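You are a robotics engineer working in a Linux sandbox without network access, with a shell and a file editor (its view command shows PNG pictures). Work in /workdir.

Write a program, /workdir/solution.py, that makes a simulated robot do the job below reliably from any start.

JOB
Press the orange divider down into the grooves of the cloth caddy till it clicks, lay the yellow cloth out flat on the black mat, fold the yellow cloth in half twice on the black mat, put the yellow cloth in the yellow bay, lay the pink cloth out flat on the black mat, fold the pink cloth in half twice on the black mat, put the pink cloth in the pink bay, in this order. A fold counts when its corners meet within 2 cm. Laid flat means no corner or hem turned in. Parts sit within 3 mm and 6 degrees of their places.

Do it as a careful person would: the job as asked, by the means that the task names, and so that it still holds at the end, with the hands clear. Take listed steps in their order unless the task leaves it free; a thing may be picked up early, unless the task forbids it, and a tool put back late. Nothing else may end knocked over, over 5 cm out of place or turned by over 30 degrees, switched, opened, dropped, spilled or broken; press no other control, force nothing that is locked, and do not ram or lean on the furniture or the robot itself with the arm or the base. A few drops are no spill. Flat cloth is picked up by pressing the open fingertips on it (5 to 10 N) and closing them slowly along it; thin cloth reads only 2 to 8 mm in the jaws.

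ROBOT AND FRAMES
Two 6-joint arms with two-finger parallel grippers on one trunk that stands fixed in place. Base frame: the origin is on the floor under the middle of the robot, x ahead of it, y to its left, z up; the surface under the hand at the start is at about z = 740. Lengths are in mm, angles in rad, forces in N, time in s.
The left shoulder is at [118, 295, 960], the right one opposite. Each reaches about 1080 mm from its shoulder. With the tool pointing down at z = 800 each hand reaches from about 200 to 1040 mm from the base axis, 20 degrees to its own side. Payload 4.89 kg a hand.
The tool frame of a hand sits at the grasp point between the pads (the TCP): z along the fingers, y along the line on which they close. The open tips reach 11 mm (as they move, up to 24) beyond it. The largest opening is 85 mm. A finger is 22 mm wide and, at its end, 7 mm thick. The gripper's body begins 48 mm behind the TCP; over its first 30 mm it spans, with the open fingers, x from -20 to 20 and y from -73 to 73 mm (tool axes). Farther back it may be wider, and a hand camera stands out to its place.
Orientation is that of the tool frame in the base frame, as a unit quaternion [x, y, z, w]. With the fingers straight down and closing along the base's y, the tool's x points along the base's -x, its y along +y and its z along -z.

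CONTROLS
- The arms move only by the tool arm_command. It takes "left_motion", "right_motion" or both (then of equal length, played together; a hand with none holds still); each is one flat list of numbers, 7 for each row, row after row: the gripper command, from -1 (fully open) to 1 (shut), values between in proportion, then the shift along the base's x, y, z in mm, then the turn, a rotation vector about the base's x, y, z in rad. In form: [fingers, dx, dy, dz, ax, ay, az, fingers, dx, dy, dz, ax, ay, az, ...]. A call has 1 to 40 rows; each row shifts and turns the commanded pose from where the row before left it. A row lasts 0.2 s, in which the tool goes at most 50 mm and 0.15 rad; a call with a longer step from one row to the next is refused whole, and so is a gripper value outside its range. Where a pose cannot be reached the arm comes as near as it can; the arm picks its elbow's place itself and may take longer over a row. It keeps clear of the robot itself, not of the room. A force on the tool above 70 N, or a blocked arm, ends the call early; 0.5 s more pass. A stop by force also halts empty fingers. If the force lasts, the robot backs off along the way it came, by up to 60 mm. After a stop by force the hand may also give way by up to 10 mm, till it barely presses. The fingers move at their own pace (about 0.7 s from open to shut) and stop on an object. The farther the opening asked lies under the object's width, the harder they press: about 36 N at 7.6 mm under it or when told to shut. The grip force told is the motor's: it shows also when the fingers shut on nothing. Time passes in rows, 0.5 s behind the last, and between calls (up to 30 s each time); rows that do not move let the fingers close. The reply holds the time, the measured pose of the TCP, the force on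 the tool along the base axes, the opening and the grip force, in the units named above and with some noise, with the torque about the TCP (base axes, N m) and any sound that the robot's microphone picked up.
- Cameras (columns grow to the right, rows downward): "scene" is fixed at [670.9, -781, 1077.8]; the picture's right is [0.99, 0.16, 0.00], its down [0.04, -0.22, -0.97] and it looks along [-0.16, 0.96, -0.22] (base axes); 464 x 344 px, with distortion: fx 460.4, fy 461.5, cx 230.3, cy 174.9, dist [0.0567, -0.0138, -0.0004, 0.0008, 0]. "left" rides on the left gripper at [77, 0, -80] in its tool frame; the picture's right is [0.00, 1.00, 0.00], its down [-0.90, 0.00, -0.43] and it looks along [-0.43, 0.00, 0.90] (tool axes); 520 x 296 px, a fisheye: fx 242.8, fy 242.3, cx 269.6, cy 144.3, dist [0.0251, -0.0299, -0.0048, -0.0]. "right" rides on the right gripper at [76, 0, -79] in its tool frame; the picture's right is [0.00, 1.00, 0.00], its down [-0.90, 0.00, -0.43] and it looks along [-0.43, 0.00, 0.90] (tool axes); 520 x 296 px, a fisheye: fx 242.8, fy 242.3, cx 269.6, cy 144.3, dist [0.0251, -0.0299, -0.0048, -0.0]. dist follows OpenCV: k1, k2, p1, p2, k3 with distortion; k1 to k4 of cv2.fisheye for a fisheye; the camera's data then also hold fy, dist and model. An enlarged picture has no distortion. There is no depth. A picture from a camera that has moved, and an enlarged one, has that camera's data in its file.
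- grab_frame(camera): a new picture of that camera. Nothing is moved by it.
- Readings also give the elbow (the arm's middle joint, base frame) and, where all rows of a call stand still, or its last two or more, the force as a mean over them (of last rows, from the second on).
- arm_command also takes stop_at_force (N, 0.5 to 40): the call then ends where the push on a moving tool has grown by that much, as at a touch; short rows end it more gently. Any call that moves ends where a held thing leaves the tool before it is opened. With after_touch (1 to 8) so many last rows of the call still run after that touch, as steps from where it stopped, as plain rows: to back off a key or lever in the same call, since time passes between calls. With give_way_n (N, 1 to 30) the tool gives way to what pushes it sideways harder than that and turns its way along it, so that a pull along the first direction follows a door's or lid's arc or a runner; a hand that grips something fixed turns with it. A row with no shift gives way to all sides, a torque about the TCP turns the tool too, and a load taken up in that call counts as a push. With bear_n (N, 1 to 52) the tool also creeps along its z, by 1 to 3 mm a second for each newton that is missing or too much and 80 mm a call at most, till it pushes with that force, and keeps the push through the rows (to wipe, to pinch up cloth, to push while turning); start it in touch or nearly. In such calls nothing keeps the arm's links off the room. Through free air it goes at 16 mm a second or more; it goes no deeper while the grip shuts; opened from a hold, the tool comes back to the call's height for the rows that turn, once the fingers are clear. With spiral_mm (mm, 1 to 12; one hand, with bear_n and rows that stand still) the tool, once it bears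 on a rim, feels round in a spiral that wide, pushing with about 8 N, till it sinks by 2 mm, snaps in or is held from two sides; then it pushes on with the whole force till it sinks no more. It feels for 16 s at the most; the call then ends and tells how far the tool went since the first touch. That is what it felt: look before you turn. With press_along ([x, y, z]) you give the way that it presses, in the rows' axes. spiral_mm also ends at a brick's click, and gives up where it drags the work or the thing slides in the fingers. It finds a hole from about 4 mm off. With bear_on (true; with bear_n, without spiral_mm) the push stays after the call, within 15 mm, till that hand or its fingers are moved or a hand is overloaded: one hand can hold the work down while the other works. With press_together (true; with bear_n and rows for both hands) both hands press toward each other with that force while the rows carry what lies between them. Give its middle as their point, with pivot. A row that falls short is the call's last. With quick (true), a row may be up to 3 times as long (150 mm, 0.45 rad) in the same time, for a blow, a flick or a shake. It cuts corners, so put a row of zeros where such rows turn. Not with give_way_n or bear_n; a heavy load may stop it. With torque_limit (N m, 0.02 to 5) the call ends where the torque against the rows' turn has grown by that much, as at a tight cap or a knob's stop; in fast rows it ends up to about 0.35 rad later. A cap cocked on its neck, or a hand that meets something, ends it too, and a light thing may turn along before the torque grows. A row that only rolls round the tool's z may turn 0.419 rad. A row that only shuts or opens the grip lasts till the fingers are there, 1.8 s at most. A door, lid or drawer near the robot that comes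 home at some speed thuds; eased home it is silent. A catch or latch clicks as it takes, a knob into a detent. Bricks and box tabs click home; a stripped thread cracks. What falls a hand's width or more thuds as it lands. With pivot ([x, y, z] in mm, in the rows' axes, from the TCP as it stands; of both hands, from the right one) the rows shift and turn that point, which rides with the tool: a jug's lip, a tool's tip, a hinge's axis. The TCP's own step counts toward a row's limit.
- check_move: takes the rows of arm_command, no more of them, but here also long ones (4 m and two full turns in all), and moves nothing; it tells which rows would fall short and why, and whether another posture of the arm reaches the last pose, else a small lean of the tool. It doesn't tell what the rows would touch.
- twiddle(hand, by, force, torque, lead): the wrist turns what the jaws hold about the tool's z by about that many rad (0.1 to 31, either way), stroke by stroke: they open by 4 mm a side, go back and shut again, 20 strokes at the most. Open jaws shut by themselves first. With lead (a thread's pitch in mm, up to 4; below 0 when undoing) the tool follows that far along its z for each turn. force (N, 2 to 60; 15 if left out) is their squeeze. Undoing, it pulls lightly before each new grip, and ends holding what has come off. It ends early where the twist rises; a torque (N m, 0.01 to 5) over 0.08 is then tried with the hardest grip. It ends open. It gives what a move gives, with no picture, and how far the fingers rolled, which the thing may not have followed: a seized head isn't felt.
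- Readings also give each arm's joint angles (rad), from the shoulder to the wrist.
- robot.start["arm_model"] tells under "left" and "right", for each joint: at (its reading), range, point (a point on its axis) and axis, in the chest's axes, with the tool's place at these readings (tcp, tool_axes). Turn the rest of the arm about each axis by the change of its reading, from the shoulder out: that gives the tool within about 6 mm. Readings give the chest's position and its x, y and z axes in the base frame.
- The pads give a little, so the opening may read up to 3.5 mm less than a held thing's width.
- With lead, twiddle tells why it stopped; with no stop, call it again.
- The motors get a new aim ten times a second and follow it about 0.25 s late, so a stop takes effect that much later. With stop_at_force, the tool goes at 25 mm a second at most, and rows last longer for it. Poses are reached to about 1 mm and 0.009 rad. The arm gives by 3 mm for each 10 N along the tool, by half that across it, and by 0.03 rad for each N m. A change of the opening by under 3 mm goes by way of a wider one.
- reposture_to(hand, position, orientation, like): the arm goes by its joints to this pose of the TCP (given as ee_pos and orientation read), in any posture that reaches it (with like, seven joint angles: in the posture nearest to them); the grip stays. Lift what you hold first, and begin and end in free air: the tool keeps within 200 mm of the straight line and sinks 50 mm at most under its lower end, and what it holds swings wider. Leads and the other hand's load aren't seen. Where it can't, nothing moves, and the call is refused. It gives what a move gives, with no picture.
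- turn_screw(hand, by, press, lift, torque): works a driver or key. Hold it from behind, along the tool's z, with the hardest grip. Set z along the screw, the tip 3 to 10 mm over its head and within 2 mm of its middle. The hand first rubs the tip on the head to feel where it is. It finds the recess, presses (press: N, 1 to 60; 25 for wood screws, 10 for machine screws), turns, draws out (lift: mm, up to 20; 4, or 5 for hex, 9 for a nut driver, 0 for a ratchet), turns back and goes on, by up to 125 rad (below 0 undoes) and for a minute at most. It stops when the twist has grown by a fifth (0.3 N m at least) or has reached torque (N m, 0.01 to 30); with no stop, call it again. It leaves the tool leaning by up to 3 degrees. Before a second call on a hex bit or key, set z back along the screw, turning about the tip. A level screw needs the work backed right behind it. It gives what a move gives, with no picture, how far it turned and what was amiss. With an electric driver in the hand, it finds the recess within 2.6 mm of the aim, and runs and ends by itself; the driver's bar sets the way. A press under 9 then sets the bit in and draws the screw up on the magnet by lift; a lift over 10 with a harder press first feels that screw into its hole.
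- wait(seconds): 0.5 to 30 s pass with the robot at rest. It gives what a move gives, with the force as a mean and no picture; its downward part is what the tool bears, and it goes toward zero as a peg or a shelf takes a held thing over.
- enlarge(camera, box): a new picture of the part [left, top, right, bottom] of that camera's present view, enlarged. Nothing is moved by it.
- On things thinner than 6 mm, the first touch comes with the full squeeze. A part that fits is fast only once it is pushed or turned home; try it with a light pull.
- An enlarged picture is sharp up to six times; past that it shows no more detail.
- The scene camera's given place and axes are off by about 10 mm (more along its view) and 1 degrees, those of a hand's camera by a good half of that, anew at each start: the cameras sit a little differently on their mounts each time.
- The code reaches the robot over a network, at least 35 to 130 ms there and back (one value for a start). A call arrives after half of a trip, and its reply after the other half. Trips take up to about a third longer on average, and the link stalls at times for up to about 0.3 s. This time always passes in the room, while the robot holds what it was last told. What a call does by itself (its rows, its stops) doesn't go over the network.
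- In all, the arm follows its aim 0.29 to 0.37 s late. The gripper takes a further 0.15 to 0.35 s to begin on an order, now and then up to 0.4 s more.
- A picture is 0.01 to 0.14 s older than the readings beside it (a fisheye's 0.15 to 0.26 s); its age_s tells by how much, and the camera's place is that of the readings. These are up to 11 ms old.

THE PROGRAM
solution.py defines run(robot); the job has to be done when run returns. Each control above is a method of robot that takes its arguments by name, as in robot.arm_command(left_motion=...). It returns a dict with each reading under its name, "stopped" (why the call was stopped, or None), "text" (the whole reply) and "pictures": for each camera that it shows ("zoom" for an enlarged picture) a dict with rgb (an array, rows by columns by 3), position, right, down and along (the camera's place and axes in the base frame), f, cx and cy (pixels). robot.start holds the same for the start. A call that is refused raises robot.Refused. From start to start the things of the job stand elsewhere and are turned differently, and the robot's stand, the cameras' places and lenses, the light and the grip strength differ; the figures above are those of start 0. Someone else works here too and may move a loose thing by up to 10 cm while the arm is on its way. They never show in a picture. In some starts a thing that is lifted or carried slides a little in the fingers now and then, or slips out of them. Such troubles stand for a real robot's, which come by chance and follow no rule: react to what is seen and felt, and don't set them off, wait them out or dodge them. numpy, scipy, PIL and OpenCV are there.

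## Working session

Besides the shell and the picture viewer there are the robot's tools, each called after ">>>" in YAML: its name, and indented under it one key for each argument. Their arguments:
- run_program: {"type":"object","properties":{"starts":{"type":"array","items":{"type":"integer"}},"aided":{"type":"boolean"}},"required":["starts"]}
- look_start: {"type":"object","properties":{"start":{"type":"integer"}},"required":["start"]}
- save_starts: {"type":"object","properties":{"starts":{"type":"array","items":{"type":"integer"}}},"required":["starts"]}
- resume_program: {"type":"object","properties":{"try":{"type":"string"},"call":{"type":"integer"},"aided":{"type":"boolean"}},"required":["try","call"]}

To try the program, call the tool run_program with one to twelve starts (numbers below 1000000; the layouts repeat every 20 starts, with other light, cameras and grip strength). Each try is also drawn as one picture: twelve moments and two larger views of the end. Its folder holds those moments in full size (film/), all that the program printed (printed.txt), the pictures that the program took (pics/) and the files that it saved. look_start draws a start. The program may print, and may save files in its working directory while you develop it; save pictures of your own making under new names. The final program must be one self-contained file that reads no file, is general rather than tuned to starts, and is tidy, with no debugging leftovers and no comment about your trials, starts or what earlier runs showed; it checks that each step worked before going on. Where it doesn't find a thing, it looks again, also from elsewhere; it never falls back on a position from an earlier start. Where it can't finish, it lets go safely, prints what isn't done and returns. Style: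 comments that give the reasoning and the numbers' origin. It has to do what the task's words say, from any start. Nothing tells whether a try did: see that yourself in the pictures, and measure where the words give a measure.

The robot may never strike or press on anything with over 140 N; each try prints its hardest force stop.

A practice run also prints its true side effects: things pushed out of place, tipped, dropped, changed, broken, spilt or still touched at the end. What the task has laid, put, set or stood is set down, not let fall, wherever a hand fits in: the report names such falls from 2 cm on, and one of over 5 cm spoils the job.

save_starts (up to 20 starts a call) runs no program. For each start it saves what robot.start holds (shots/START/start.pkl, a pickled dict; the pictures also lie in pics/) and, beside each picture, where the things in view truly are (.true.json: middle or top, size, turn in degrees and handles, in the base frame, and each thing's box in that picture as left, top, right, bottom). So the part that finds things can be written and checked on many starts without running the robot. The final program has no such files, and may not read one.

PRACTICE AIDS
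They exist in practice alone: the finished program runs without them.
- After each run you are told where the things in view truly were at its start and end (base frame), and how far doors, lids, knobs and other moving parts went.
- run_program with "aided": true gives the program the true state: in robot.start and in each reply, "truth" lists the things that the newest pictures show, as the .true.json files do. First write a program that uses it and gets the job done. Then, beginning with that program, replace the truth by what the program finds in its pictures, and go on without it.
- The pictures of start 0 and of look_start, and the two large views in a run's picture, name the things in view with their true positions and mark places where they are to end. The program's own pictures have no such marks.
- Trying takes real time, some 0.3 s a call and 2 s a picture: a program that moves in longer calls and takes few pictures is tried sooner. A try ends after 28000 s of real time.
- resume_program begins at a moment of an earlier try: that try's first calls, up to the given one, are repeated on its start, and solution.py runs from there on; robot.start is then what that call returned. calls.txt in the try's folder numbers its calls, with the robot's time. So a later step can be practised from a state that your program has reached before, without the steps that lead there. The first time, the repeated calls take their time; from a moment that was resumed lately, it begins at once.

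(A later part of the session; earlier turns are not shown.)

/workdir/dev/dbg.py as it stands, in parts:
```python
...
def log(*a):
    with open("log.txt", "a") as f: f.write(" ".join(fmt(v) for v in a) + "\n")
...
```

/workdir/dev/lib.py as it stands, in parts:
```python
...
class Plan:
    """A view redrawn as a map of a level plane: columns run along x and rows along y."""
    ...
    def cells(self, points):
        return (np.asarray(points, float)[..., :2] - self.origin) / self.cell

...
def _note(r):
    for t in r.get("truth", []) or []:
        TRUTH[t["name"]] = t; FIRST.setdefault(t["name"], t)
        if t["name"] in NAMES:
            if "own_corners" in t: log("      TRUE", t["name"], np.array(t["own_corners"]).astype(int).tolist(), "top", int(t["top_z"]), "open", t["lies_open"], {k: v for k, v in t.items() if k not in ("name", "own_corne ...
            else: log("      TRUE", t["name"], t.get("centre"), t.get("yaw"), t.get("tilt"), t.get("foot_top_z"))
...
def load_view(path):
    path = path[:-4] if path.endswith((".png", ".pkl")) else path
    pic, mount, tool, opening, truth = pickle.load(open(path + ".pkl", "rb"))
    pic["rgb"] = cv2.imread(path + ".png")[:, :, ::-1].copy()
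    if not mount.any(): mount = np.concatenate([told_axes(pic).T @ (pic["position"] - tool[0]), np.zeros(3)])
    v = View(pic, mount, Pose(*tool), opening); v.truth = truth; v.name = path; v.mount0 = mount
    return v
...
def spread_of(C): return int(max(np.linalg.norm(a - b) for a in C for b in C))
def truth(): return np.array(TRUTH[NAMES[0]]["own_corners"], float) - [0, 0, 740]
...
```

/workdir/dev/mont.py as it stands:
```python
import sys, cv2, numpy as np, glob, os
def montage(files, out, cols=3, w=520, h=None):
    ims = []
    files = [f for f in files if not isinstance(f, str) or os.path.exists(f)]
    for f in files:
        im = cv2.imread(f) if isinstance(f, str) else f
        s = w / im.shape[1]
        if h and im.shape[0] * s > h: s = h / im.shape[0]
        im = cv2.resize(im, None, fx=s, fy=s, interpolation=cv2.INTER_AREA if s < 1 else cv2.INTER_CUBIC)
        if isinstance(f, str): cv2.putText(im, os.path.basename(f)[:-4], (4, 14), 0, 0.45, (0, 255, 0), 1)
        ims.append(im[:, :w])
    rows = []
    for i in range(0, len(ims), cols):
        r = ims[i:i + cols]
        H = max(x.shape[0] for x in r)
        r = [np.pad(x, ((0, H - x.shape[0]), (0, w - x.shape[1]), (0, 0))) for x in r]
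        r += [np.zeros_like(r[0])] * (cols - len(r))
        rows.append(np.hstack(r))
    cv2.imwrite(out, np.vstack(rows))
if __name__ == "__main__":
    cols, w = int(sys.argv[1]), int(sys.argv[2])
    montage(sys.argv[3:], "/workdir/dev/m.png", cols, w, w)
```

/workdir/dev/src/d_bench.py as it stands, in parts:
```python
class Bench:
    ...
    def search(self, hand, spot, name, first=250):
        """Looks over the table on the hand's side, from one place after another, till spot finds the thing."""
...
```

>>> run_program:
  starts: [480,481,482,483,484,485,486,487,488,489,490,491]
  aided: true

```text
start 480: the program ran to its end; ended at 598 s after 385 calls; force stops 0; side effects: none; picture: runs/047_start480/film.png
truly, at the start (base frame, mm): handled divider middle [620.0, -181.0, 788.0], turned 3.0 degrees; yellow cloth middle [630.0, 671.0, 755.0], its own corners [[554.0, 775.0, 747.0], [554.0, 568.0, 744.0], [705.0, 582.0, 741.0], [712.0, 776.0, 741.0]], 36% lying open; black mat top [730.0, 330.0, 740.0], turned 90.0 degrees; yellow bay top [828.0, 0.0, 744.0], turned 90.0 degrees; pink cloth middle [831.0, 671.0, 754.0], its own corners [[723.0, 769.0, 743.0], [744.0, 578.0, 741.0], [887.0, 573.0, 741.0], [900.0, 764.0, 741.0]], 37% lying open; pink bay top [632.0, 0.0, 744.0], turned 90.0 degrees; cloth caddy middle [730.0, 0.0, 760.0], turned -90.0 degrees; divider stand middle [620.0, -181.0, 751.0], turned 3.0 degrees; silicone spacer middle [380.0, -305.0, 749.0], turned -90.0 degrees
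truly, at the end (base frame, mm): handled divider middle [732.0, 0.0, 789.0], turned 90.0 degrees; yellow cloth middle [817.0, -7.0, 750.0], its own corners [[735.0, -49.0, 745.0], [735.0, -53.0, 745.0], [736.0, -68.0, 746.0], [735.0, -74.0, 746.0]], 27% lying open; black mat top [730.0, 330.0, 740.0], turned 90.0 degrees; yellow bay top [830.0, 0.0, 744.0], turned 90.0 degrees; pink cloth middle [633.0, 1.0, 749.0], its own corners [[705.0, -74.0, 750.0], [702.0, -75.0, 749.0], [698.0, -73.0, 751.0], [702.0, -68.0, 755.0]], 27% lying open; pink bay top [634.0, 0.0, 744.0], turned 90.0 degrees; silicone spacer middle [380.0, -305.0, 749.0], turned -90.0 degrees; silicone spacer middle [392.0, -355.0, 749.0], turned -90.0 degrees; carriage plate middle [540.0, -370.0, 762.0], turned -90.0 degrees; divider stand middle [620.0, -181.0, 751.0], turned 3.0 degrees; silicone spacer middle [380.0, -405.0, 749.0], turned -90.0 degrees; silicone spacer middle [392.0, -455.0, 749.0], turned -90.0 degrees; belt clamp middle [380.0, -530.0, 749.0], turned -96.0 degrees; cloth caddy middle [732.0, 0.0, 760.0], turned -90.0 degrees
The job is done.

start 481: the program ran to its end; ended at 650 s after 408 calls; force stops 0; side effects: none; picture: runs/047_start481/film.png
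truly, at the start (base frame, mm): handled divider middle [673.0, -189.0, 788.0], turned 20.0 degrees; yellow cloth middle [630.0, 671.0, 755.0], its own corners [[554.0, 775.0, 747.0], [553.0, 568.0, 744.0], [705.0, 582.0, 741.0], [712.0, 776.0, 741.0]], 36% lying open; black mat top [730.0, 330.0, 740.0], turned 90.0 degrees; yellow bay top [828.0, 0.0, 744.0], turned 90.0 degrees; pink cloth middle [831.0, 671.0, 754.0], its own corners [[723.0, 769.0, 743.0], [744.0, 579.0, 741.0], [886.0, 574.0, 741.0], [900.0, 764.0, 741.0]], 37% lying open; pink bay top [632.0, 0.0, 744.0], turned 90.0 degrees; cloth caddy middle [730.0, 0.0, 760.0], turned -90.0 degrees; divider stand middle [673.0, -189.0, 751.0], turned 20.0 degrees
truly, at the end (base frame, mm): handled divider middle [730.0, 0.0, 789.0], turned 90.0 degrees; yellow cloth middle [826.0, 4.0, 749.0], its own corners [[766.0, -77.0, 747.0], [755.0, -68.0, 747.0], [755.0, -61.0, 750.0], [757.0, -63.0, 755.0]], 26% lying open; black mat top [730.0, 330.0, 740.0], turned 90.0 degrees; yellow bay top [828.0, 0.0, 744.0], turned 90.0 degrees; pink cloth middle [636.0, -13.0, 749.0], its own corners [[716.0, -69.0, 745.0], [709.0, -81.0, 745.0], [706.0, -83.0, 749.0], [710.0, -81.0, 752.0]], 25% lying open; pink bay top [632.0, 0.0, 744.0], turned 90.0 degrees; silicone spacer middle [380.0, -305.0, 749.0], turned -90.0 degrees; silicone spacer middle [392.0, -355.0, 749.0], turned -90.0 degrees; carriage plate middle [540.0, -370.0, 762.0], turned -90.0 degrees; silicone spacer middle [380.0, -405.0, 749.0], turned -90.0 degrees; divider stand middle [673.0, -189.0, 751.0], turned 20.0 degrees; silicone spacer middle [392.0, -455.0, 749.0], turned -90.0 degrees; belt clamp middle [380.0, -530.0, 749.0], turned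 -96.0 degrees; cloth caddy middle [730.0, 0.0, 760.0], turned -90.0 degrees
The job is done.

start 482: the program ran to its end; ended at 658 s after 437 calls; force stops 0; side effects: none; picture: runs/047_start482/film.png
truly, at the start (base frame, mm): handled divider middle [620.0, -191.0, 788.0], turned 12.0 degrees; yellow cloth middle [630.0, 671.0, 755.0], its own corners [[554.0, 775.0, 747.0], [554.0, 568.0, 744.0], [705.0, 582.0, 741.0], [712.0, 776.0, 741.0]], 36% lying open; black mat top [730.0, 330.0, 740.0], turned 90.0 degrees; yellow bay top [828.0, 0.0, 744.0], turned 90.0 degrees; pink cloth middle [831.0, 671.0, 754.0], its own corners [[723.0, 769.0, 743.0], [744.0, 578.0, 741.0], [887.0, 573.0, 741.0], [900.0, 764.0, 741.0]], 37% lying open; pink bay top [632.0, 0.0, 744.0], turned 90.0 degrees; cloth caddy middle [730.0, 0.0, 760.0], turned -90.0 degrees; divider stand middle [620.0, -191.0, 751.0], turned 12.0 degrees
truly, at the end (base frame, mm): handled divider middle [731.0, 0.0, 789.0], turned 90.0 degrees; yellow cloth middle [830.0, -6.0, 749.0], its own corners [[763.0, -79.0, 745.0], [753.0, -72.0, 745.0], [753.0, -70.0, 748.0], [755.0, -77.0, 754.0]], 26% lying open; black mat top [730.0, 330.0, 740.0], turned 90.0 degrees; yellow bay top [829.0, 0.0, 744.0], turned 90.0 degrees; pink cloth middle [633.0, 0.0, 749.0], its own corners [[699.0, -82.0, 745.0], [696.0, -80.0, 747.0], [690.0, -76.0, 749.0], [695.0, -73.0, 752.0]], 27% lying open; pink bay top [633.0, 0.0, 744.0], turned 90.0 degrees; silicone spacer middle [380.0, -305.0, 749.0], turned -90.0 degrees; silicone spacer middle [392.0, -355.0, 749.0], turned -90.0 degrees; carriage plate middle [540.0, -370.0, 762.0], turned -90.0 degrees; divider stand middle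 [620.0, -191.0, 751.0], turned 12.0 degrees; silicone spacer middle [380.0, -405.0, 749.0], turned -90.0 degrees; silicone spacer middle [392.0, -455.0, 749.0], turned -90.0 degrees; belt clamp middle [380.0, -530.0, 749.0], turned -96.0 degrees; cloth caddy middle [731.0, 0.0, 760.0], turned -90.0 degrees
The job is done.

start 483: the program ran to its end; ended at 762 s after 493 calls; force stops 0; side effects: none; picture: runs/047_start483/film.png
truly, at the start (base frame, mm): handled divider middle [780.0, -194.0, 788.0], turned 11.0 degrees; yellow cloth middle [630.0, 671.0, 755.0], its own corners [[554.0, 775.0, 747.0], [554.0, 568.0, 744.0], [705.0, 582.0, 741.0], [712.0, 776.0, 741.0]], 36% lying open; black mat top [730.0, 330.0, 740.0], turned 90.0 degrees; yellow bay top [828.0, 0.0, 744.0], turned 90.0 degrees; pink cloth middle [831.0, 671.0, 754.0], its own corners [[723.0, 769.0, 743.0], [744.0, 578.0, 741.0], [887.0, 573.0, 741.0], [900.0, 764.0, 741.0]], 37% lying open; pink bay top [632.0, 0.0, 744.0], turned 90.0 degrees; cloth caddy middle [730.0, 0.0, 760.0], turned -90.0 degrees; divider stand middle [780.0, -194.0, 751.0], turned 11.0 degrees
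truly, at the end (base frame, mm): handled divider middle [731.0, 1.0, 789.0], turned 91.0 degrees; yellow cloth middle [826.0, 1.0, 748.0], its own corners [[760.0, -75.0, 745.0], [754.0, -68.0, 747.0], [753.0, -67.0, 752.0], [754.0, -73.0, 752.0]], 27% lying open; black mat top [730.0, 330.0, 740.0], turned 90.0 degrees; yellow bay top [829.0, 2.0, 744.0], turned 90.0 degrees; pink cloth middle [628.0, -5.0, 748.0], its own corners [[703.0, -71.0, 748.0], [703.0, -70.0, 749.0], [700.0, -72.0, 756.0], [704.0, -66.0, 755.0]], 26% lying open; pink bay top [633.0, 0.0, 744.0], turned 90.0 degrees; silicone spacer middle [380.0, -305.0, 749.0], turned -90.0 degrees; silicone spacer middle [392.0, -355.0, 749.0], turned -90.0 degrees; carriage plate middle [540.0, -370.0, 762.0], turned -90.0 degrees; carriage rest middle [540.0, -370.0, 747.0], turned -90.0 degrees; silicone spacer middle [380.0, -405.0, 749.0], turned -90.0 degrees; silicone spacer middle [392.0, -455.0, 749.0], turned -90.0 degrees; belt clamp middle [380.0, -530.0, 749.0], turned -96.0 degrees; divider stand middle [780.0, -194.0, 751.0], turned 11.0 degrees; cloth caddy middle [731.0, 1.0, 760.0], turned -90.0 degrees
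The job is done.

start 484: the program ran to its end; ended at 751 s after 480 calls; force stops 0; side effects: none; picture: runs/047_start484/film.png
truly, at the start (base frame, mm): handled divider middle [726.0, -195.0, 788.0], turned -13.0 degrees; yellow cloth middle [630.0, 671.0, 755.0], its own corners [[554.0, 775.0, 747.0], [554.0, 568.0, 744.0], [705.0, 582.0, 741.0], [712.0, 776.0, 741.0]], 36% lying open; black mat top [730.0, 330.0, 740.0], turned 90.0 degrees; yellow bay top [828.0, 0.0, 744.0], turned 90.0 degrees; pink cloth middle [831.0, 671.0, 754.0], its own corners [[723.0, 769.0, 743.0], [744.0, 578.0, 741.0], [887.0, 573.0, 741.0], [900.0, 764.0, 741.0]], 37% lying open; pink bay top [632.0, 0.0, 744.0], turned 90.0 degrees; cloth caddy middle [730.0, 0.0, 760.0], turned -90.0 degrees; divider stand middle [726.0, -195.0, 751.0], turned -13.0 degrees
truly, at the end (base frame, mm): handled divider middle [732.0, 0.0, 789.0], turned 91.0 degrees; yellow cloth middle [833.0, 0.0, 749.0], its own corners [[751.0, -62.0, 745.0], [757.0, -64.0, 754.0], [757.0, -61.0, 756.0], [760.0, -67.0, 757.0]], 26% lying open; black mat top [730.0, 330.0, 740.0], turned 90.0 degrees; yellow bay top [830.0, 1.0, 744.0], turned 90.0 degrees; pink cloth middle [642.0, -4.0, 749.0], its own corners [[706.0, -83.0, 745.0], [705.0, -85.0, 746.0], [702.0, -84.0, 748.0], [708.0, -82.0, 750.0]], 27% lying open; pink bay top [634.0, 0.0, 744.0], turned 90.0 degrees; silicone spacer middle [380.0, -305.0, 749.0], turned -90.0 degrees; silicone spacer middle [392.0, -355.0, 749.0], turned -90.0 degrees; carriage plate middle [540.0, -370.0, 762.0], turned -90.0 degrees; silicone spacer middle [380.0, -405.0, 749.0], turned -90.0 degrees; silicone spacer middle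 [392.0, -455.0, 749.0], turned -90.0 degrees; divider stand middle [726.0, -195.0, 751.0], turned -13.0 degrees; belt clamp middle [380.0, -530.0, 749.0], turned -96.0 degrees; cloth caddy middle [732.0, 0.0, 760.0], turned -90.0 degrees
The job is done.

start 485: the program ran to its end; ended at 638 s after 424 calls; force stops 0; side effects: none; picture: runs/047_start485/film.png
truly, at the start (base frame, mm): handled divider middle [632.0, -184.0, 788.0], turned 22.0 degrees; yellow cloth middle [630.0, 671.0, 755.0], its own corners [[554.0, 775.0, 747.0], [554.0, 568.0, 744.0], [705.0, 582.0, 741.0], [712.0, 776.0, 741.0]], 36% lying open; black mat top [730.0, 330.0, 740.0], turned 90.0 degrees; yellow bay top [828.0, 0.0, 744.0], turned 90.0 degrees; pink cloth middle [831.0, 671.0, 754.0], its own corners [[723.0, 769.0, 743.0], [744.0, 578.0, 741.0], [887.0, 573.0, 741.0], [900.0, 764.0, 741.0]], 37% lying open; pink bay top [632.0, 0.0, 744.0], turned 90.0 degrees; cloth caddy middle [730.0, 0.0, 760.0], turned -90.0 degrees; divider stand middle [632.0, -184.0, 751.0], turned 22.0 degrees; silicone spacer middle [380.0, -305.0, 749.0], turned -90.0 degrees
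truly, at the end (base frame, mm): handled divider middle [731.0, 1.0, 789.0], turned 90.0 degrees; yellow cloth middle [827.0, -3.0, 748.0], its own corners [[748.0, -72.0, 748.0], [748.0, -67.0, 748.0], [749.0, -61.0, 749.0], [752.0, -73.0, 752.0]], 26% lying open; black mat top [730.0, 330.0, 740.0], turned 90.0 degrees; yellow bay top [829.0, 1.0, 744.0], turned 90.0 degrees; pink cloth middle [630.0, 1.0, 749.0], its own corners [[705.0, -73.0, 748.0], [701.0, -71.0, 750.0], [696.0, -71.0, 750.0], [699.0, -68.0, 754.0]], 26% lying open; pink bay top [633.0, 1.0, 744.0], turned 90.0 degrees; silicone spacer middle [380.0, -305.0, 749.0], turned -90.0 degrees; silicone spacer middle [392.0, -355.0, 749.0], turned -90.0 degrees; carriage plate middle [540.0, -370.0, 762.0], turned -90.0 degrees; divider stand middle [632.0, -184.0, 751.0], turned 22.0 degrees; silicone spacer middle [380.0, -405.0, 749.0], turned -90.0 degrees; silicone spacer middle [392.0, -455.0, 749.0], turned -90.0 degrees; belt clamp middle [380.0, -530.0, 749.0], turned -96.0 degrees; cloth caddy middle [731.0, 1.0, 760.0], turned -90.0 degrees
The job is done.

start 486: the program ran to its end; ended at 603 s after 404 calls; force stops 0; side effects: none; picture: runs/047_start486/film.png
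truly, at the start (base frame, mm): handled divider middle [607.0, -171.0, 788.0], turned -6.0 degrees; yellow cloth middle [630.0, 671.0, 755.0], its own corners [[554.0, 775.0, 747.0], [554.0, 568.0, 744.0], [705.0, 582.0, 741.0], [712.0, 776.0, 741.0]], 36% lying open; black mat top [730.0, 330.0, 740.0], turned 90.0 degrees; yellow bay top [828.0, 0.0, 744.0], turned 90.0 degrees; pink cloth middle [831.0, 671.0, 754.0], its own corners [[723.0, 769.0, 743.0], [744.0, 578.0, 741.0], [887.0, 573.0, 741.0], [900.0, 764.0, 741.0]], 37% lying open; pink bay top [632.0, 0.0, 744.0], turned 90.0 degrees; cloth caddy middle [730.0, 0.0, 760.0], turned -90.0 degrees; divider stand middle [607.0, -171.0, 751.0], turned -6.0 degrees
truly, at the end (base frame, mm): handled divider middle [731.0, 0.0, 789.0], turned 90.0 degrees; yellow cloth middle [831.0, 0.0, 749.0], its own corners [[754.0, -74.0, 745.0], [755.0, -67.0, 750.0], [756.0, -62.0, 752.0], [762.0, -65.0, 756.0]], 26% lying open; black mat top [730.0, 330.0, 740.0], turned 90.0 degrees; yellow bay top [829.0, 0.0, 744.0], turned 90.0 degrees; pink cloth middle [640.0, 4.0, 748.0], its own corners [[710.0, -70.0, 745.0], [711.0, -71.0, 746.0], [706.0, -70.0, 748.0], [711.0, -68.0, 749.0]], 26% lying open; pink bay top [633.0, 0.0, 744.0], turned 90.0 degrees; silicone spacer middle [380.0, -305.0, 749.0], turned -90.0 degrees; silicone spacer middle [392.0, -355.0, 749.0], turned -90.0 degrees; divider stand middle [607.0, -171.0, 751.0], turned -6.0 degrees; carriage plate middle [540.0, -370.0, 762.0], turned -90.0 degrees; carriage rest middle [540.0, -370.0, 747.0], turned -90.0 degrees; silicone spacer middle [380.0, -405.0, 749.0], turned -90.0 degrees; silicone spacer middle [392.0, -455.0, 749.0], turned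 -90.0 degrees; belt clamp middle [380.0, -530.0, 749.0], turned -96.0 degrees; cloth caddy middle [731.0, 0.0, 760.0], turned -90.0 degrees
The job is done.

start 487: the program ran to its end; ended at 608 s after 396 calls; force stops 0; side effects: none; picture: runs/047_start487/film.png
truly, at the start (base frame, mm): handled divider middle [612.0, -170.0, 788.0], turned 1.0 degrees; yellow cloth middle [630.0, 671.0, 755.0], its own corners [[554.0, 775.0, 747.0], [554.0, 568.0, 744.0], [705.0, 582.0, 741.0], [712.0, 776.0, 741.0]], 36% lying open; black mat top [730.0, 330.0, 740.0], turned 90.0 degrees; yellow bay top [828.0, 0.0, 744.0], turned 90.0 degrees; pink cloth middle [831.0, 671.0, 754.0], its own corners [[723.0, 769.0, 743.0], [744.0, 578.0, 741.0], [887.0, 573.0, 741.0], [900.0, 764.0, 741.0]], 37% lying open; pink bay top [632.0, 0.0, 744.0], turned 90.0 degrees; cloth caddy middle [730.0, 0.0, 760.0], turned -90.0 degrees; divider stand middle [612.0, -170.0, 751.0], turned 1.0 degrees
truly, at the end (base frame, mm): handled divider middle [732.0, 0.0, 789.0], turned 90.0 degrees; yellow cloth middle [826.0, 3.0, 749.0], its own corners [[750.0, -73.0, 745.0], [753.0, -66.0, 751.0], [753.0, -61.0, 755.0], [760.0, -65.0, 756.0]], 26% lying open; black mat top [730.0, 330.0, 740.0], turned 90.0 degrees; yellow bay top [830.0, 1.0, 744.0], turned 90.0 degrees; pink cloth middle [637.0, -9.0, 748.0], its own corners [[713.0, -78.0, 745.0], [712.0, -77.0, 747.0], [709.0, -79.0, 748.0], [714.0, -75.0, 750.0]], 26% lying open; pink bay top [634.0, 0.0, 744.0], turned 90.0 degrees; silicone spacer middle [380.0, -305.0, 749.0], turned -90.0 degrees; silicone spacer middle [392.0, -355.0, 749.0], turned -90.0 degrees; divider stand middle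 [612.0, -170.0, 751.0], turned 1.0 degrees; carriage plate middle [540.0, -370.0, 762.0], turned -90.0 degrees; silicone spacer middle [380.0, -405.0, 749.0], turned -90.0 degrees; silicone spacer middle [392.0, -455.0, 749.0], turned -90.0 degrees; belt clamp middle [380.0, -530.0, 749.0], turned -96.0 degrees; cloth caddy middle [732.0, 0.0, 760.0], turned -90.0 degrees
The job is done.

start 488: the program ran to its end; ended at 582 s after 381 calls; force stops 0; side effects: none; picture: runs/047_start488/film.png
truly, at the start (base frame, mm): handled divider middle [648.0, -204.0, 788.0], turned -6.0 degrees; yellow cloth middle [630.0, 671.0, 755.0], its own corners [[554.0, 775.0, 747.0], [554.0, 568.0, 744.0], [705.0, 582.0, 741.0], [712.0, 776.0, 741.0]], 36% lying open; black mat top [730.0, 330.0, 740.0], turned 90.0 degrees; yellow bay top [828.0, 0.0, 744.0], turned 90.0 degrees; pink cloth middle [831.0, 671.0, 754.0], its own corners [[723.0, 769.0, 743.0], [744.0, 578.0, 741.0], [887.0, 573.0, 741.0], [900.0, 764.0, 741.0]], 37% lying open; pink bay top [632.0, 0.0, 744.0], turned 90.0 degrees; cloth caddy middle [730.0, 0.0, 760.0], turned -90.0 degrees; divider stand middle [648.0, -204.0, 751.0], turned -6.0 degrees; silicone spacer middle [380.0, -305.0, 749.0], turned -90.0 degrees
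truly, at the end (base frame, mm): handled divider middle [730.0, 0.0, 789.0], turned 90.0 degrees; yellow cloth middle [827.0, 1.0, 749.0], its own corners [[751.0, -72.0, 745.0], [753.0, -65.0, 749.0], [754.0, -61.0, 751.0], [757.0, -67.0, 753.0]], 26% lying open; black mat top [730.0, 330.0, 740.0], turned 90.0 degrees; yellow bay top [828.0, 0.0, 744.0], turned 90.0 degrees; pink cloth middle [637.0, -9.0, 748.0], its own corners [[708.0, -84.0, 745.0], [706.0, -83.0, 747.0], [703.0, -81.0, 749.0], [709.0, -80.0, 751.0]], 26% lying open; pink bay top [632.0, 0.0, 744.0], turned 90.0 degrees; silicone spacer middle [380.0, -305.0, 749.0], turned -90.0 degrees; silicone spacer middle [392.0, -355.0, 749.0], turned -90.0 degrees; carriage plate middle [540.0, -370.0, 762.0], turned -90.0 degrees; carriage rest middle [540.0, -370.0, 747.0], turned -90.0 degrees; silicone spacer middle [380.0, -405.0, 749.0], turned -90.0 degrees; divider stand middle [648.0, -204.0, 751.0], turned -6.0 degrees; silicone spacer middle [392.0, -455.0, 749.0], turned -90.0 degrees; belt clamp middle [380.0, -530.0, 749.0], turned -96.0 degrees; cloth caddy middle [730.0, 0.0, 760.0], turned -90.0 degrees
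The job is done.

start 489: the program ran to its end; ended at 1732 s after 1206 calls; force stops 0; side effects: none; picture: runs/047_start489/film.png
truly, at the start (base frame, mm): handled divider middle [644.0, -168.0, 788.0], turned -18.0 degrees; yellow cloth middle [630.0, 671.0, 755.0], its own corners [[554.0, 775.0, 747.0], [554.0, 568.0, 744.0], [705.0, 582.0, 741.0], [712.0, 776.0, 741.0]], 36% lying open; black mat top [730.0, 330.0, 740.0], turned 90.0 degrees; yellow bay top [828.0, 0.0, 744.0], turned 90.0 degrees; pink cloth middle [831.0, 671.0, 754.0], its own corners [[723.0, 769.0, 743.0], [744.0, 578.0, 741.0], [887.0, 573.0, 741.0], [900.0, 764.0, 741.0]], 37% lying open; pink bay top [632.0, 0.0, 744.0], turned 90.0 degrees; cloth caddy middle [730.0, 0.0, 760.0], turned -90.0 degrees; divider stand middle [644.0, -168.0, 751.0], turned -18.0 degrees
truly, at the end (base frame, mm): handled divider middle [731.0, 2.0, 789.0], turned 90.0 degrees; yellow cloth middle [818.0, -4.0, 749.0], its own corners [[738.0, -76.0, 745.0], [741.0, -71.0, 751.0], [742.0, -64.0, 752.0], [744.0, -72.0, 753.0]], 27% lying open; black mat top [730.0, 330.0, 740.0], turned 90.0 degrees; yellow bay top [829.0, 2.0, 744.0], turned 90.0 degrees; pink cloth middle [699.0, 236.0, 742.0], its own corners [[545.0, 314.0, 743.0], [548.0, 306.0, 741.0], [849.0, 304.0, 741.0], [847.0, 303.0, 743.0]], 52% lying open; pink bay top [633.0, 2.0, 744.0], turned 90.0 degrees; silicone spacer middle [380.0, -305.0, 749.0], turned -90.0 degrees; silicone spacer middle [392.0, -355.0, 749.0], turned -90.0 degrees; carriage plate middle [540.0, -370.0, 762.0], turned -90.0 degrees; carriage rest middle [540.0, -370.0, 747.0], turned -90.0 degrees; silicone spacer middle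 [380.0, -405.0, 749.0], turned -90.0 degrees; divider stand middle [644.0, -168.0, 751.0], turned -18.0 degrees; silicone spacer middle [392.0, -455.0, 749.0], turned -90.0 degrees; belt clamp middle [380.0, -530.0, 749.0], turned -96.0 degrees; cloth caddy middle [731.0, 2.0, 760.0], turned -90.0 degrees
Stopped because the pink cloth will not lie flat. Not done: folding the pink cloth and putting it away.

start 490: the program ran to its end; ended at 632 s after 411 calls; force stops 0; side effects: none; picture: runs/047_start490/film.png
truly, at the start (base frame, mm): handled divider middle [707.0, -206.0, 788.0], turned -4.0 degrees; yellow cloth middle [630.0, 671.0, 755.0], its own corners [[554.0, 775.0, 747.0], [554.0, 568.0, 744.0], [705.0, 582.0, 741.0], [712.0, 776.0, 741.0]], 36% lying open; black mat top [730.0, 330.0, 740.0], turned 90.0 degrees; yellow bay top [828.0, 0.0, 744.0], turned 90.0 degrees; pink cloth middle [831.0, 671.0, 754.0], its own corners [[723.0, 769.0, 743.0], [744.0, 578.0, 741.0], [887.0, 573.0, 741.0], [900.0, 764.0, 741.0]], 37% lying open; pink bay top [632.0, 0.0, 744.0], turned 90.0 degrees; cloth caddy middle [730.0, 0.0, 760.0], turned -90.0 degrees; divider stand middle [707.0, -206.0, 751.0], turned -4.0 degrees
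truly, at the end (base frame, mm): handled divider middle [732.0, -1.0, 789.0], turned 90.0 degrees; yellow cloth middle [826.0, 4.0, 749.0], its own corners [[765.0, -62.0, 747.0], [757.0, -60.0, 745.0], [754.0, -77.0, 749.0], [758.0, -79.0, 749.0]], 29% lying open; black mat top [730.0, 330.0, 740.0], turned 90.0 degrees; yellow bay top [830.0, -1.0, 744.0], turned 90.0 degrees; pink cloth middle [639.0, -1.0, 749.0], its own corners [[708.0, -82.0, 745.0], [703.0, -83.0, 745.0], [695.0, -78.0, 748.0], [700.0, -71.0, 756.0]], 27% lying open; pink bay top [634.0, -1.0, 744.0], turned 90.0 degrees; silicone spacer middle [380.0, -305.0, 749.0], turned -90.0 degrees; silicone spacer middle [392.0, -355.0, 749.0], turned -90.0 degrees; carriage plate middle [540.0, -370.0, 762.0], turned -90.0 degrees; silicone spacer middle [380.0, -405.0, 749.0], turned -90.0 degrees; silicone spacer middle [392.0, -455.0, 749.0], turned -90.0 degrees; divider stand middle [707.0, -206.0, 751.0], turned -4.0 degrees; belt clamp middle [380.0, -530.0, 749.0], turned -96.0 degrees; cloth caddy middle [732.0, -1.0, 760.0], turned -90.0 degrees
The job is done.

start 491: the program ran to its end; ended at 605 s after 405 calls; force stops 0; side effects: none; picture: runs/047_start491/film.png
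truly, at the start (base frame, mm): handled divider middle [750.0, -177.0, 788.0], turned -26.0 degrees; yellow cloth middle [630.0, 671.0, 755.0], its own corners [[554.0, 775.0, 747.0], [554.0, 568.0, 744.0], [705.0, 582.0, 741.0], [712.0, 776.0, 741.0]], 36% lying open; black mat top [730.0, 330.0, 740.0], turned 90.0 degrees; yellow bay top [828.0, 0.0, 744.0], turned 90.0 degrees; pink cloth middle [831.0, 671.0, 754.0], its own corners [[723.0, 769.0, 743.0], [744.0, 578.0, 741.0], [887.0, 573.0, 741.0], [900.0, 764.0, 741.0]], 37% lying open; pink bay top [632.0, 0.0, 744.0], turned 90.0 degrees; cloth caddy middle [730.0, 0.0, 760.0], turned -90.0 degrees; divider stand middle [750.0, -177.0, 751.0], turned -26.0 degrees; silicone spacer middle [380.0, -305.0, 749.0], turned -90.0 degrees
truly, at the end (base frame, mm): handled divider middle [731.0, 0.0, 789.0], turned 90.0 degrees; yellow cloth middle [830.0, 1.0, 749.0], its own corners [[761.0, -79.0, 745.0], [755.0, -68.0, 747.0], [757.0, -61.0, 750.0], [762.0, -65.0, 754.0]], 26% lying open; black mat top [730.0, 330.0, 740.0], turned 90.0 degrees; yellow bay top [829.0, -1.0, 744.0], turned 90.0 degrees; pink cloth middle [641.0, -6.0, 748.0], its own corners [[713.0, -80.0, 747.0], [710.0, -83.0, 747.0], [703.0, -83.0, 748.0], [710.0, -80.0, 752.0]], 26% lying open; pink bay top [633.0, 0.0, 744.0], turned 90.0 degrees; silicone spacer middle [380.0, -305.0, 749.0], turned -90.0 degrees; silicone spacer middle [392.0, -355.0, 749.0], turned -90.0 degrees; carriage plate middle [540.0, -370.0, 762.0], turned -90.0 degrees; carriage rest middle [540.0, -370.0, 747.0], turned -90.0 degrees; silicone spacer middle [380.0, -405.0, 749.0], turned -90.0 degrees; silicone spacer middle [392.0, -455.0, 749.0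], turned -90.0 degrees; divider stand middle [750.0, -177.0, 751.0], turned -26.0 degrees; belt clamp middle [380.0, -530.0, 749.0], turned -96.0 degrees; cloth caddy middle [731.0, 0.0, 760.0], turned -90.0 degrees
The job is done.
```

```bash
cd /workdir/dev; python3 ana.py 047 all f1:N f2:DNL bay:DNPc
```

```text
480 D4N1.5L0P1cy 3.7/1.9 5.3 fan 0 f2=65 released=27 bay=25 TROUBLE the yellow cloth does not lie as it was folded
480 D2N0L1P0cp 5.0/3.7 5.8 fan 19 f2=18 released=13 bay=9
481 D2N1.5L1P0cy 3.5/4.1 4.5 fan 7 f2=16 released=28 bay=20
481 D4N0L0P1cp 3.3/3.6 7.8 fan 10 f2=13 released=23 bay=18
482 D4N0L1P1cy 4.3/3.6 4.4 6.1 fan 20 16 f2=19 sq=15 released=24 bay=14
482 D2N1.5L0P0cp 4.1/3.2 7.2 fan 16 f2=16 released=20 bay=12
483 D2N1.5L0P1cy 3.0/3.2 3.7/3.3 4.1 fan 15 f2=13 released=22 bay=13
483 D4N0L1P0cp 4.1/4.4 5.2 fan 20 f2=20 released=14 bay=9
484 D2N0L1P0cy 2.8/2.4 3.9/3.2 4.1 fan 19 f2=19 released=24 bay=16
484 D4N1.5L0P1cp 2.8/1.9 3.2/3.0 6.3 fan 10 f2=13 released=22 bay=7
485 D2N0L0P1cy 3.8/3.1 4.1 fan 19 f2=18 released=18 bay=13
485 D4N1.5L1P0cp 3.8/4.9 4.6 fan 15 f2=19 released=12 bay=10
486 D4N0L0P0cy 3.8/3.8 6.7 fan 16 f2=15 released=24 bay=16
486 D2N1.5L1P1cp 3.6/3.6 4.4 fan 17 f2=17 released=18 bay=5
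487 D4N1.5L0P0cy 3.8/4.9 4.4 fan 8 f2=13 released=24 bay=17
487 D2N0L1P1cp 4.6/3.1 6.7 fan 18 f2=17 released=27 bay=7
488 D4N1.5L1P0cy 3.7/4.5 5.4 fan 17 f2=16 released=26 bay=13
488 D2N0L0P1cp 3.4/4.7 4.8 fan 10 f2=14 released=25 bay=7
489 D2N1.5L1P1cy 4.4/3.8 4.8 5.6 fan 21 17 f2=20 sq=17 released=20 bay=14
489 D4N0L0P0cp 2.8/2.3 fan TROUBLE the pink cloth has been moved TROUBLE the pink cloth will not lie flat
490 D4N0L1P1cy 4.5/6.8 4.5 fan 0 f2=23 released=21 bay=19
490 D2N1.5L0P0cp 4.7/3.9 6.7 fan 19 f2=18 released=33 bay=17
491 D2N0L0P0cy 4.5/2.8 4.3 fan 11 f2=19 released=22 bay=19
491 D4N1.5L1P1cp 4.3/4.1 5.0 fan 18 f2=16 released=14 bay=10
f1 N0 12 [-3.   8.   2.5 -2.   1.   2. ] 
f1 N1.5 12 [-3.   7.   2.5 -2.   1.5  1. ] 
f2 D2 12 [-3.5  8.   1.   2.2  0.   3.   3.4 -7.2  4.  -1.5 -0.2  5.5] S 17.1 [18, 18, 19, 19, 20]
f2 D4 11 [-4.2  7.2  1.   1.8 -1.2  2.   3.  -5.5  4.  -1.  -0.8  6. ] S 21.0 [19, 19, 20, 23, 65]
f2 N0 11 [-3.8  8.5  1.   1.8 -0.8  3.   3.2 -7.   4.  -1.2 -0.8  6. ] S 17.8 [19, 19, 19, 20, 23]
f2 N1.5 12 [-3.8  7.4  1.   2.1  0.2  3.   3.4 -6.4  4.  -1.4 -0.2  5. ] S 20.1 [17, 18, 19, 20, 65]
f2 L0 11 [-3.2  7.2  1.   2.2 -0.5  3.   3.2 -5.5  4.  -1.2 -0.2  5. ] S 19.7 [16, 18, 18, 19, 65]
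f2 L1 12 [-4.4  8.6  1.   1.8 -0.4  3.   3.4 -7.   4.  -1.2 -0.9  6. ] S 18.3 [19, 19, 20, 20, 23]
bay D2 12 [ 3.   1.3  1.   1.1 -1.3  3.  -2.7 -3.8  5.5 -0.6  3.1  8.5] S 12.7 [14, 16, 17, 19, 20]
bay D4 11 [ 1.2  1.9  1.   0.5 -1.2  3.  -1.9 -3.5  5.  -0.4  2.8  9. ] S 14.3 [16, 17, 18, 19, 25]
bay N0 11 [ 2.5  1.2  1.   0.4 -1.6  3.  -2.3 -3.4  5.  -0.2  3.2 10. ] S 13.3 [16, 16, 18, 19, 19]
bay N1.5 12 [ 3.4  1.9  1.   0.8 -1.1  3.  -2.9 -3.9  5.5 -1.4  2.8  8.5] S 13.6 [14, 17, 17, 20, 25]
bay P0 11 [ 5.8  1.9  1.   1.2 -1.2  5.  -3.  -3.5  7.  -3.   3.4 11. ] S 14.4 [16, 17, 17, 19, 20]
bay P1 12 [ 0.4  1.1  1.   0.4 -1.5  2.5 -1.5 -3.8  4.5  1.1  2.9  7.5] S 12.7 [14, 14, 18, 19, 25]
bay cp 11 [ 1.8  0.9  1.   0.9 -0.9  3.  -2.3 -3.2  5.  -0.4  3.   8. ] S 10.1 [10, 10, 12, 17, 18]
bay cy 12 [ 3.1  2.   1.   0.2 -1.8  3.5 -2.7 -4.2  6.5 -0.6  2.8  9.5] S 16.6 [17, 19, 19, 20, 25]
```

```bash
cd /workdir/dev; python3 - <<'EOF'
import glob, re
from mont import montage
files = []
def at(s, pat, occ, offs):
    d = f'/workdir/runs/047_start{s}'; L = open(d + '/log.txt').read().split('\n')
    i = [i for i, l in enumerate(L) if re.match(pat, l)][occ]
    n = sum('view v/' in l for l in L[:i])
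    for o in offs: files.extend(glob.glob(f'{d}/v/{n+o:03d}_*.png'))
at(489, 'RESULT f1', 1, [1, 3, 4, 5, 6])
at(480, 'RESULT f1', 0, [0, 1, 2, 3, 4])
at(490, 'RESULT f1', 0, [0, 1, 2, 3, 7])
montage(files, 'm.png', 5, 310, 310)
EOF
grep -A75 "RESULT f1" ../runs/047_start489/log.txt | tail -76 | grep -v "^    #\|view" | cut -c1-150 | head -12
```

```text
RESULT f1 9 [-4, 7][-4, 3]
      TRUE pink cloth [[541, 322, 743], [545, 315, 741], [848, 315, 741], [844, 318, 743]] top 753 open 0.52 {'centre': [698.0, 247.0, 742.0]}
      TRUE pink cloth [[541, 322, 743], [545, 315, 741], [848, 315, 741], [844, 318, 743]] top 753 open 0.52 {'centre': [698.0, 247.0, 742.0]}
PINCH 2.8 2.3
      TRUE pink cloth [[558, 321, 744], [556, 312, 741], [839, 315, 741], [836, 317, 743]] top 762 open 0.48 {'centre': [701.0, 245.0, 744.0]}
      TRUE pink cloth [[558, 321, 744], [556, 312, 741], [839, 315, 741], [836, 317, 743]] top 762 open 0.48 {'centre': [701.0, 245.0, 744.0]}
      TRUE pink cloth [[558, 321, 744], [556, 312, 741], [839, 315, 741], [836, 317, 743]] top 762 open 0.48 {'centre': [701.0, 245.0, 744.0]}
TROUBLE the pink cloth has been moved
      TRUE pink cloth [[558, 321, 744], [556, 312, 741], [839, 315, 741], [836, 317, 743]] top 762 open 0.48 {'centre': [701.0, 245.0, 744.0]}
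      TRUE pink cloth [[558, 321, 744], [556, 312, 741], [839, 315, 741], [836, 317, 743]] top 762 open 0.48 {'centre': [701.0, 245.0, 744.0]}
      TRUE pink cloth [[552, 450, 743], [548, 441, 741], [830, 332, 741], [828, 335, 743]] top 756 open 0.51 {'centre': [668.0, 325.0, 743.0]}
```

View /workdir/dev/m.png

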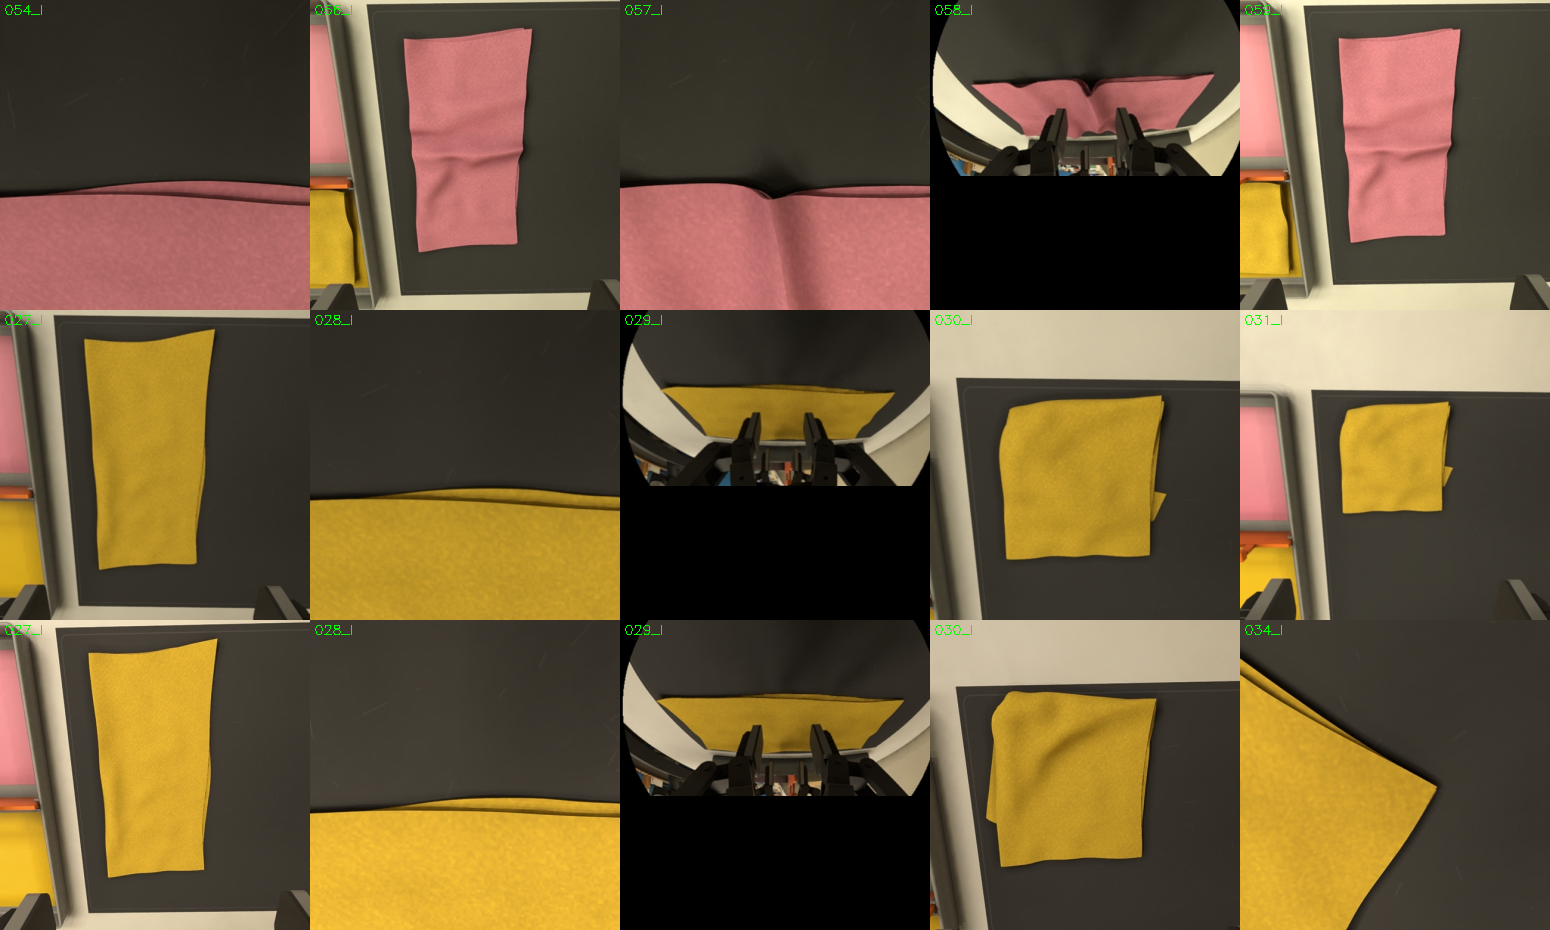

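```bash
cd /workdir/dev; cat > t42.py <<'EOF'
import glob, re, ast, numpy as np
n = 0
for d in sorted(glob.glob('/workdir/runs/03[2-9]_*'))[::-1]:
    try: L = open(d + '/log.txt').read().split('\n')
    except: continue
    p = None
    for l in L:
        m = re.search(r' L n=\d+ p=(\[.*?\]).* R n=\d+ p=(\[.*?\])', l)
        if m: p, q = np.array(ast.literal_eval(m[1])), np.array(ast.literal_eval(m[2]))
        m = re.match(r'\s+TRUE (\w+) cloth (\[\[.*?\]\]) top (\d+)', l)
        if m and p is not None and int(m[3]) > 890:
            T = np.array(ast.literal_eval(m[2]), float)
            if T[:, 2].max() < 830 and np.ptp(T[:, 0]) < 200 and abs(p[0] - q[0]) < 40 and n < 14:
                n += 1; print(d[-12:], m[1][0], (T - [p[0], p[1], 740]).astype(int).tolist(), int(p[2] - 764), int(q[2] - 764)); p = None
EOF
python3 t42.py; grep -h "RESULT f2" ../runs/047_start480/log.txt ../runs/047_start490/log.txt; grep -h "^PINCH" ../runs/04[1-3]*/log.txt | awk 'NF==3 && $2>2.6 {print $3}' | sort -n | tr '\n' ' '
```

```text
034_start231 y [[-16, -1, 32], [2, -2, 27], [13, -16, 29], [14, -7, 37]] 168 165
034_start231 p [[-20, 13, 40], [-11, 6, 37], [2, -4, 34], [13, 2, 45]] 172 161
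034_start229 y [[-32, -19, 33], [-22, -12, 35], [6, -30, 29], [8, -19, 48]] 164 165
034_start229 p [[-11, -37, 33], [-9, -10, 30], [5, -19, 30], [8, -51, 36]] 166 166
034_start220 y [[-22, -6, 31], [-3, -6, 28], [6, -21, 29], [14, -10, 39]] 166 166
034_start220 p [[-9, -18, 25], [-3, -26, 22], [11, -36, 25], [15, -31, 31]] 159 173
033_start211 y [[-27, -9, 33], [-8, -8, 29], [5, -21, 30], [6, -13, 38]] 166 167
033_start211 p [[-13, -1, 32], [-5, -8, 29], [6, -17, 29], [16, -11, 41]] 166 166
033_start210 y [[-19, -9, 32], [1, -6, 29], [8, -20, 30], [10, -15, 38]] 167 166
033_start210 p [[-15, 0, 31], [-1, -7, 28], [7, -15, 28], [13, -10, 37]] 165 166
033_start209 y [[-18, -6, 28], [0, -8, 23], [7, -22, 24], [14, -13, 33]] 164 165
033_start209 p [[-8, -3, 28], [-3, -11, 26], [4, -20, 27], [10, -17, 34]] 164 167
033_start208 y [[-16, -7, 27], [1, -10, 24], [11, -23, 28], [13, -16, 34]] 165 167
033_start208 p [[-11, 0, 29], [-1, -12, 23], [7, -24, 25], [13, -16, 33]] 165 166
RESULT f2 inf [[-59, 14], [3, -7], [4, 3]] S65 h30 a27
RESULT f2 11 [[-8, 16], [-1, 6], [-4, 7]] S18 h17 a28
RESULT f2 17 [[-9, -10], [-1, -21], [-1, 2]] S23 h29 a28
RESULT f2 8 [[-9, 15], [-1, 6], [-6, 9]] S17 h29 a28
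0.1 2.1 2.2 2.3 2.3 2.3 2.4 2.5 2.5 2.5 2.5 2.5 2.6 2.7 2.7 2.7 2.7 2.7 2.8 2.8 2.8 2.8 2.8 2.9 2.9 2.9 2.9 2.9 2.9 2.9 3.0 3.0 3.0 3.0 3.0 3.1 3.1 3.1 3.2 3.2 3.2 3.2 3.2 3.3 3.3 3.3 3.3 3.3 3.3 3.3 3.3 3.4 3.4 3.4 3.4 3.4 3.4 3.5 3.6 3.6 3.6 3.6 3.6 3.6 3.6 3.7 3.7 3.7 3.7 3.7 3.8 3.8 3.8 3.8 3.8 3.9 3.9 4.2 4.2 4.2 4.3 4.4 4.4 4.5 4.6 4.7 4.8 4.8 4.9 5.1 5.1 5.2 5.2 5.2 5.2 5.3 5.9 7.0 
```

```bash
cd /workdir/dev; cat > t43.py <<'EOF'
import glob, re, ast, numpy as np
R = []
for d in sorted(glob.glob('/workdir/runs/03[6-9]_*') + glob.glob('/workdir/runs/04[0-7]_*')):
    try: L = open(d + '/log.txt').read().split('\n')
    except: continue
    w = None
    for l in L:
        m = re.match(r'PINCH ([\d.]+) ([\d.]+)', l)
        if m: w = float(m[1]), float(m[2])
        m = re.match(r'\s+TRUE (\w+) cloth (\[\[.*?\]\]) top (\d+) open ([\d.]+)', l)
        if m and w and int(m[3]) < 800:
            T = np.array(ast.literal_eval(m[2]), float)
            if float(m[4]) < 0.36: R.append((round(np.linalg.norm(T - T[:, None], axis=2).max()), *w, d[-12:-9], d[-3:], m[1][0], (T - T[2])[[0, 1, 3], :2].astype(int).tolist()))
            w = None
print(len(R))
for r in sorted(R)[::-1][:22]: print(*r)
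A = np.array([r[:3] for r in R])
for c, edges in ((1, [0, 3.05, 3.5, 4, 4.5, 9]), (2, [0, 2.35, 3, 4, 5, 6, 9])):
    print([(lo, int(k.sum()), float(np.median(A[k, 0])), int((A[k, 0] > 22).sum())) for lo, hi in zip(edges, edges[1:]) for k in [(A[:, c] >= lo) & (A[:, c] < hi)] if k.any()])
EOF
python3 t43.py
```

```text
157
317 3.4 1.9 044 403 y [[-241, -203], [-245, -15], [-248, -8]]
292 3.9 3.9 041 320 y [[146, 253], [68, 222], [6, 22]]
237 3.1 2.5 042 353 p [[25, 23], [1, -213], [54, 5]]
182 3.2 0.0 044 405 y [[-103, -129], [-37, 38], [-81, -75]]
89 2.4 4.4 038 287 y [[-43, 78], [2, 16], [-42, 73]]
84 2.1 4.4 039 300 y [[-46, 70], [-2, 23], [-53, 65]]
81 3.7 3.7 044 402 y [[-43, 68], [6, 4], [-35, 51]]
78 3.5 3.1 039 307 y [[-40, -48], [-1, 19], [-18, -8]]
77 1.9 3.8 039 309 p [[-41, 65], [-22, 3], [-45, 53]]
74 2.8 4.4 038 290 y [[-36, 65], [2, 6], [-37, 61]]
73 3.3 5.4 039 301 y [[-21, -70], [-1, -19], [-25, -16]]
69 4.1 3.3 039 309 y [[-56, 41], [-48, 33], [-45, 47]]
65 3.7 1.9 047 480 y [[-59, 14], [3, -7], [4, 3]]
59 3.7 3.3 044 406 y [[-37, 46], [-2, 16], [-39, 37]]
49 3.5 4.9 041 325 y [[-47, 3], [-16, 4], [2, 0]]
46 3.9 4.0 039 300 p [[7, -18], [0, -18], [-28, 12]]
42 6.1 3.5 039 306 p [[-24, 34], [-31, 28], [-20, 28]]
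34 5.0 5.0 036 261 y [[-33, 9], [-2, 4], [-5, 5]]
33 3.5 2.9 039 303 y [[-32, 9], [-3, 4], [0, 2]]
29 4.1 5.2 041 330 y [[-16, 24], [0, 12], [-5, 9]]
27 3.5 4.4 041 326 y [[-20, 16], [-5, 8], [4, 3]]
25 4.5 3.7 039 305 y [[-10, 23], [-2, 12], [-5, 7]]
[(0, 5, 77.0, 4), (3.05, 22, 15.5, 5), (3.5, 50, 16.0, 10), (4, 41, 16.0, 5), (4.5, 39, 18.0, 4)]
[(0, 4, 123.5, 3), (2.35, 8, 18.5, 3), (3, 87, 17.0, 11), (4, 39, 16.0, 6), (5, 18, 17.5, 4), (6, 1, 23.0, 1)]
```

```bash
cd /workdir/dev; cat > t44.py <<'EOF'
from lib import *
import glob
tiles = []
for run, s in (('041', 325), ('036', 261), ('039', 303), ('041', 326), ('047', 480), ('047', 481), ('047', 491), ('047', 487)):
    for p in sorted(glob.glob(f'/workdir/runs/{run}_start{s}/v/*_l.pkl')):
        v = load_view(p); t = v.truth.get('yellow cloth')
        if t and t['lies_open'] < 0.33 and t['top_z'] < 790 and v.picture.get('model') != 'fisheye' and t['centre'][1] < 500 and spread_of(np.array(t['own_corners'])) < 80:
            T = np.array(t['own_corners'], float)
            P = Plan(v, 743, T[2, :2] - [25, 15], 55, 0.3); im = P.rgb[:, :, ::-1].copy()
            for n, c in enumerate(P.cells(T)): cv2.circle(im, tuple(c.astype(int)), 3, [(0, 0, 255), (0, 255, 0), (255, 0, 0), (255, 255, 255)][n], -1)
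            cv2.putText(im, str(s), (5, 20), 0, .7, (0, 255, 0)); tiles.append(im); break
cv2.imwrite('m.png', np.vstack([np.hstack(tiles[:4]), np.hstack(tiles[4:8])]))
EOF
python3 t44.py
```

```text
(no output)
```

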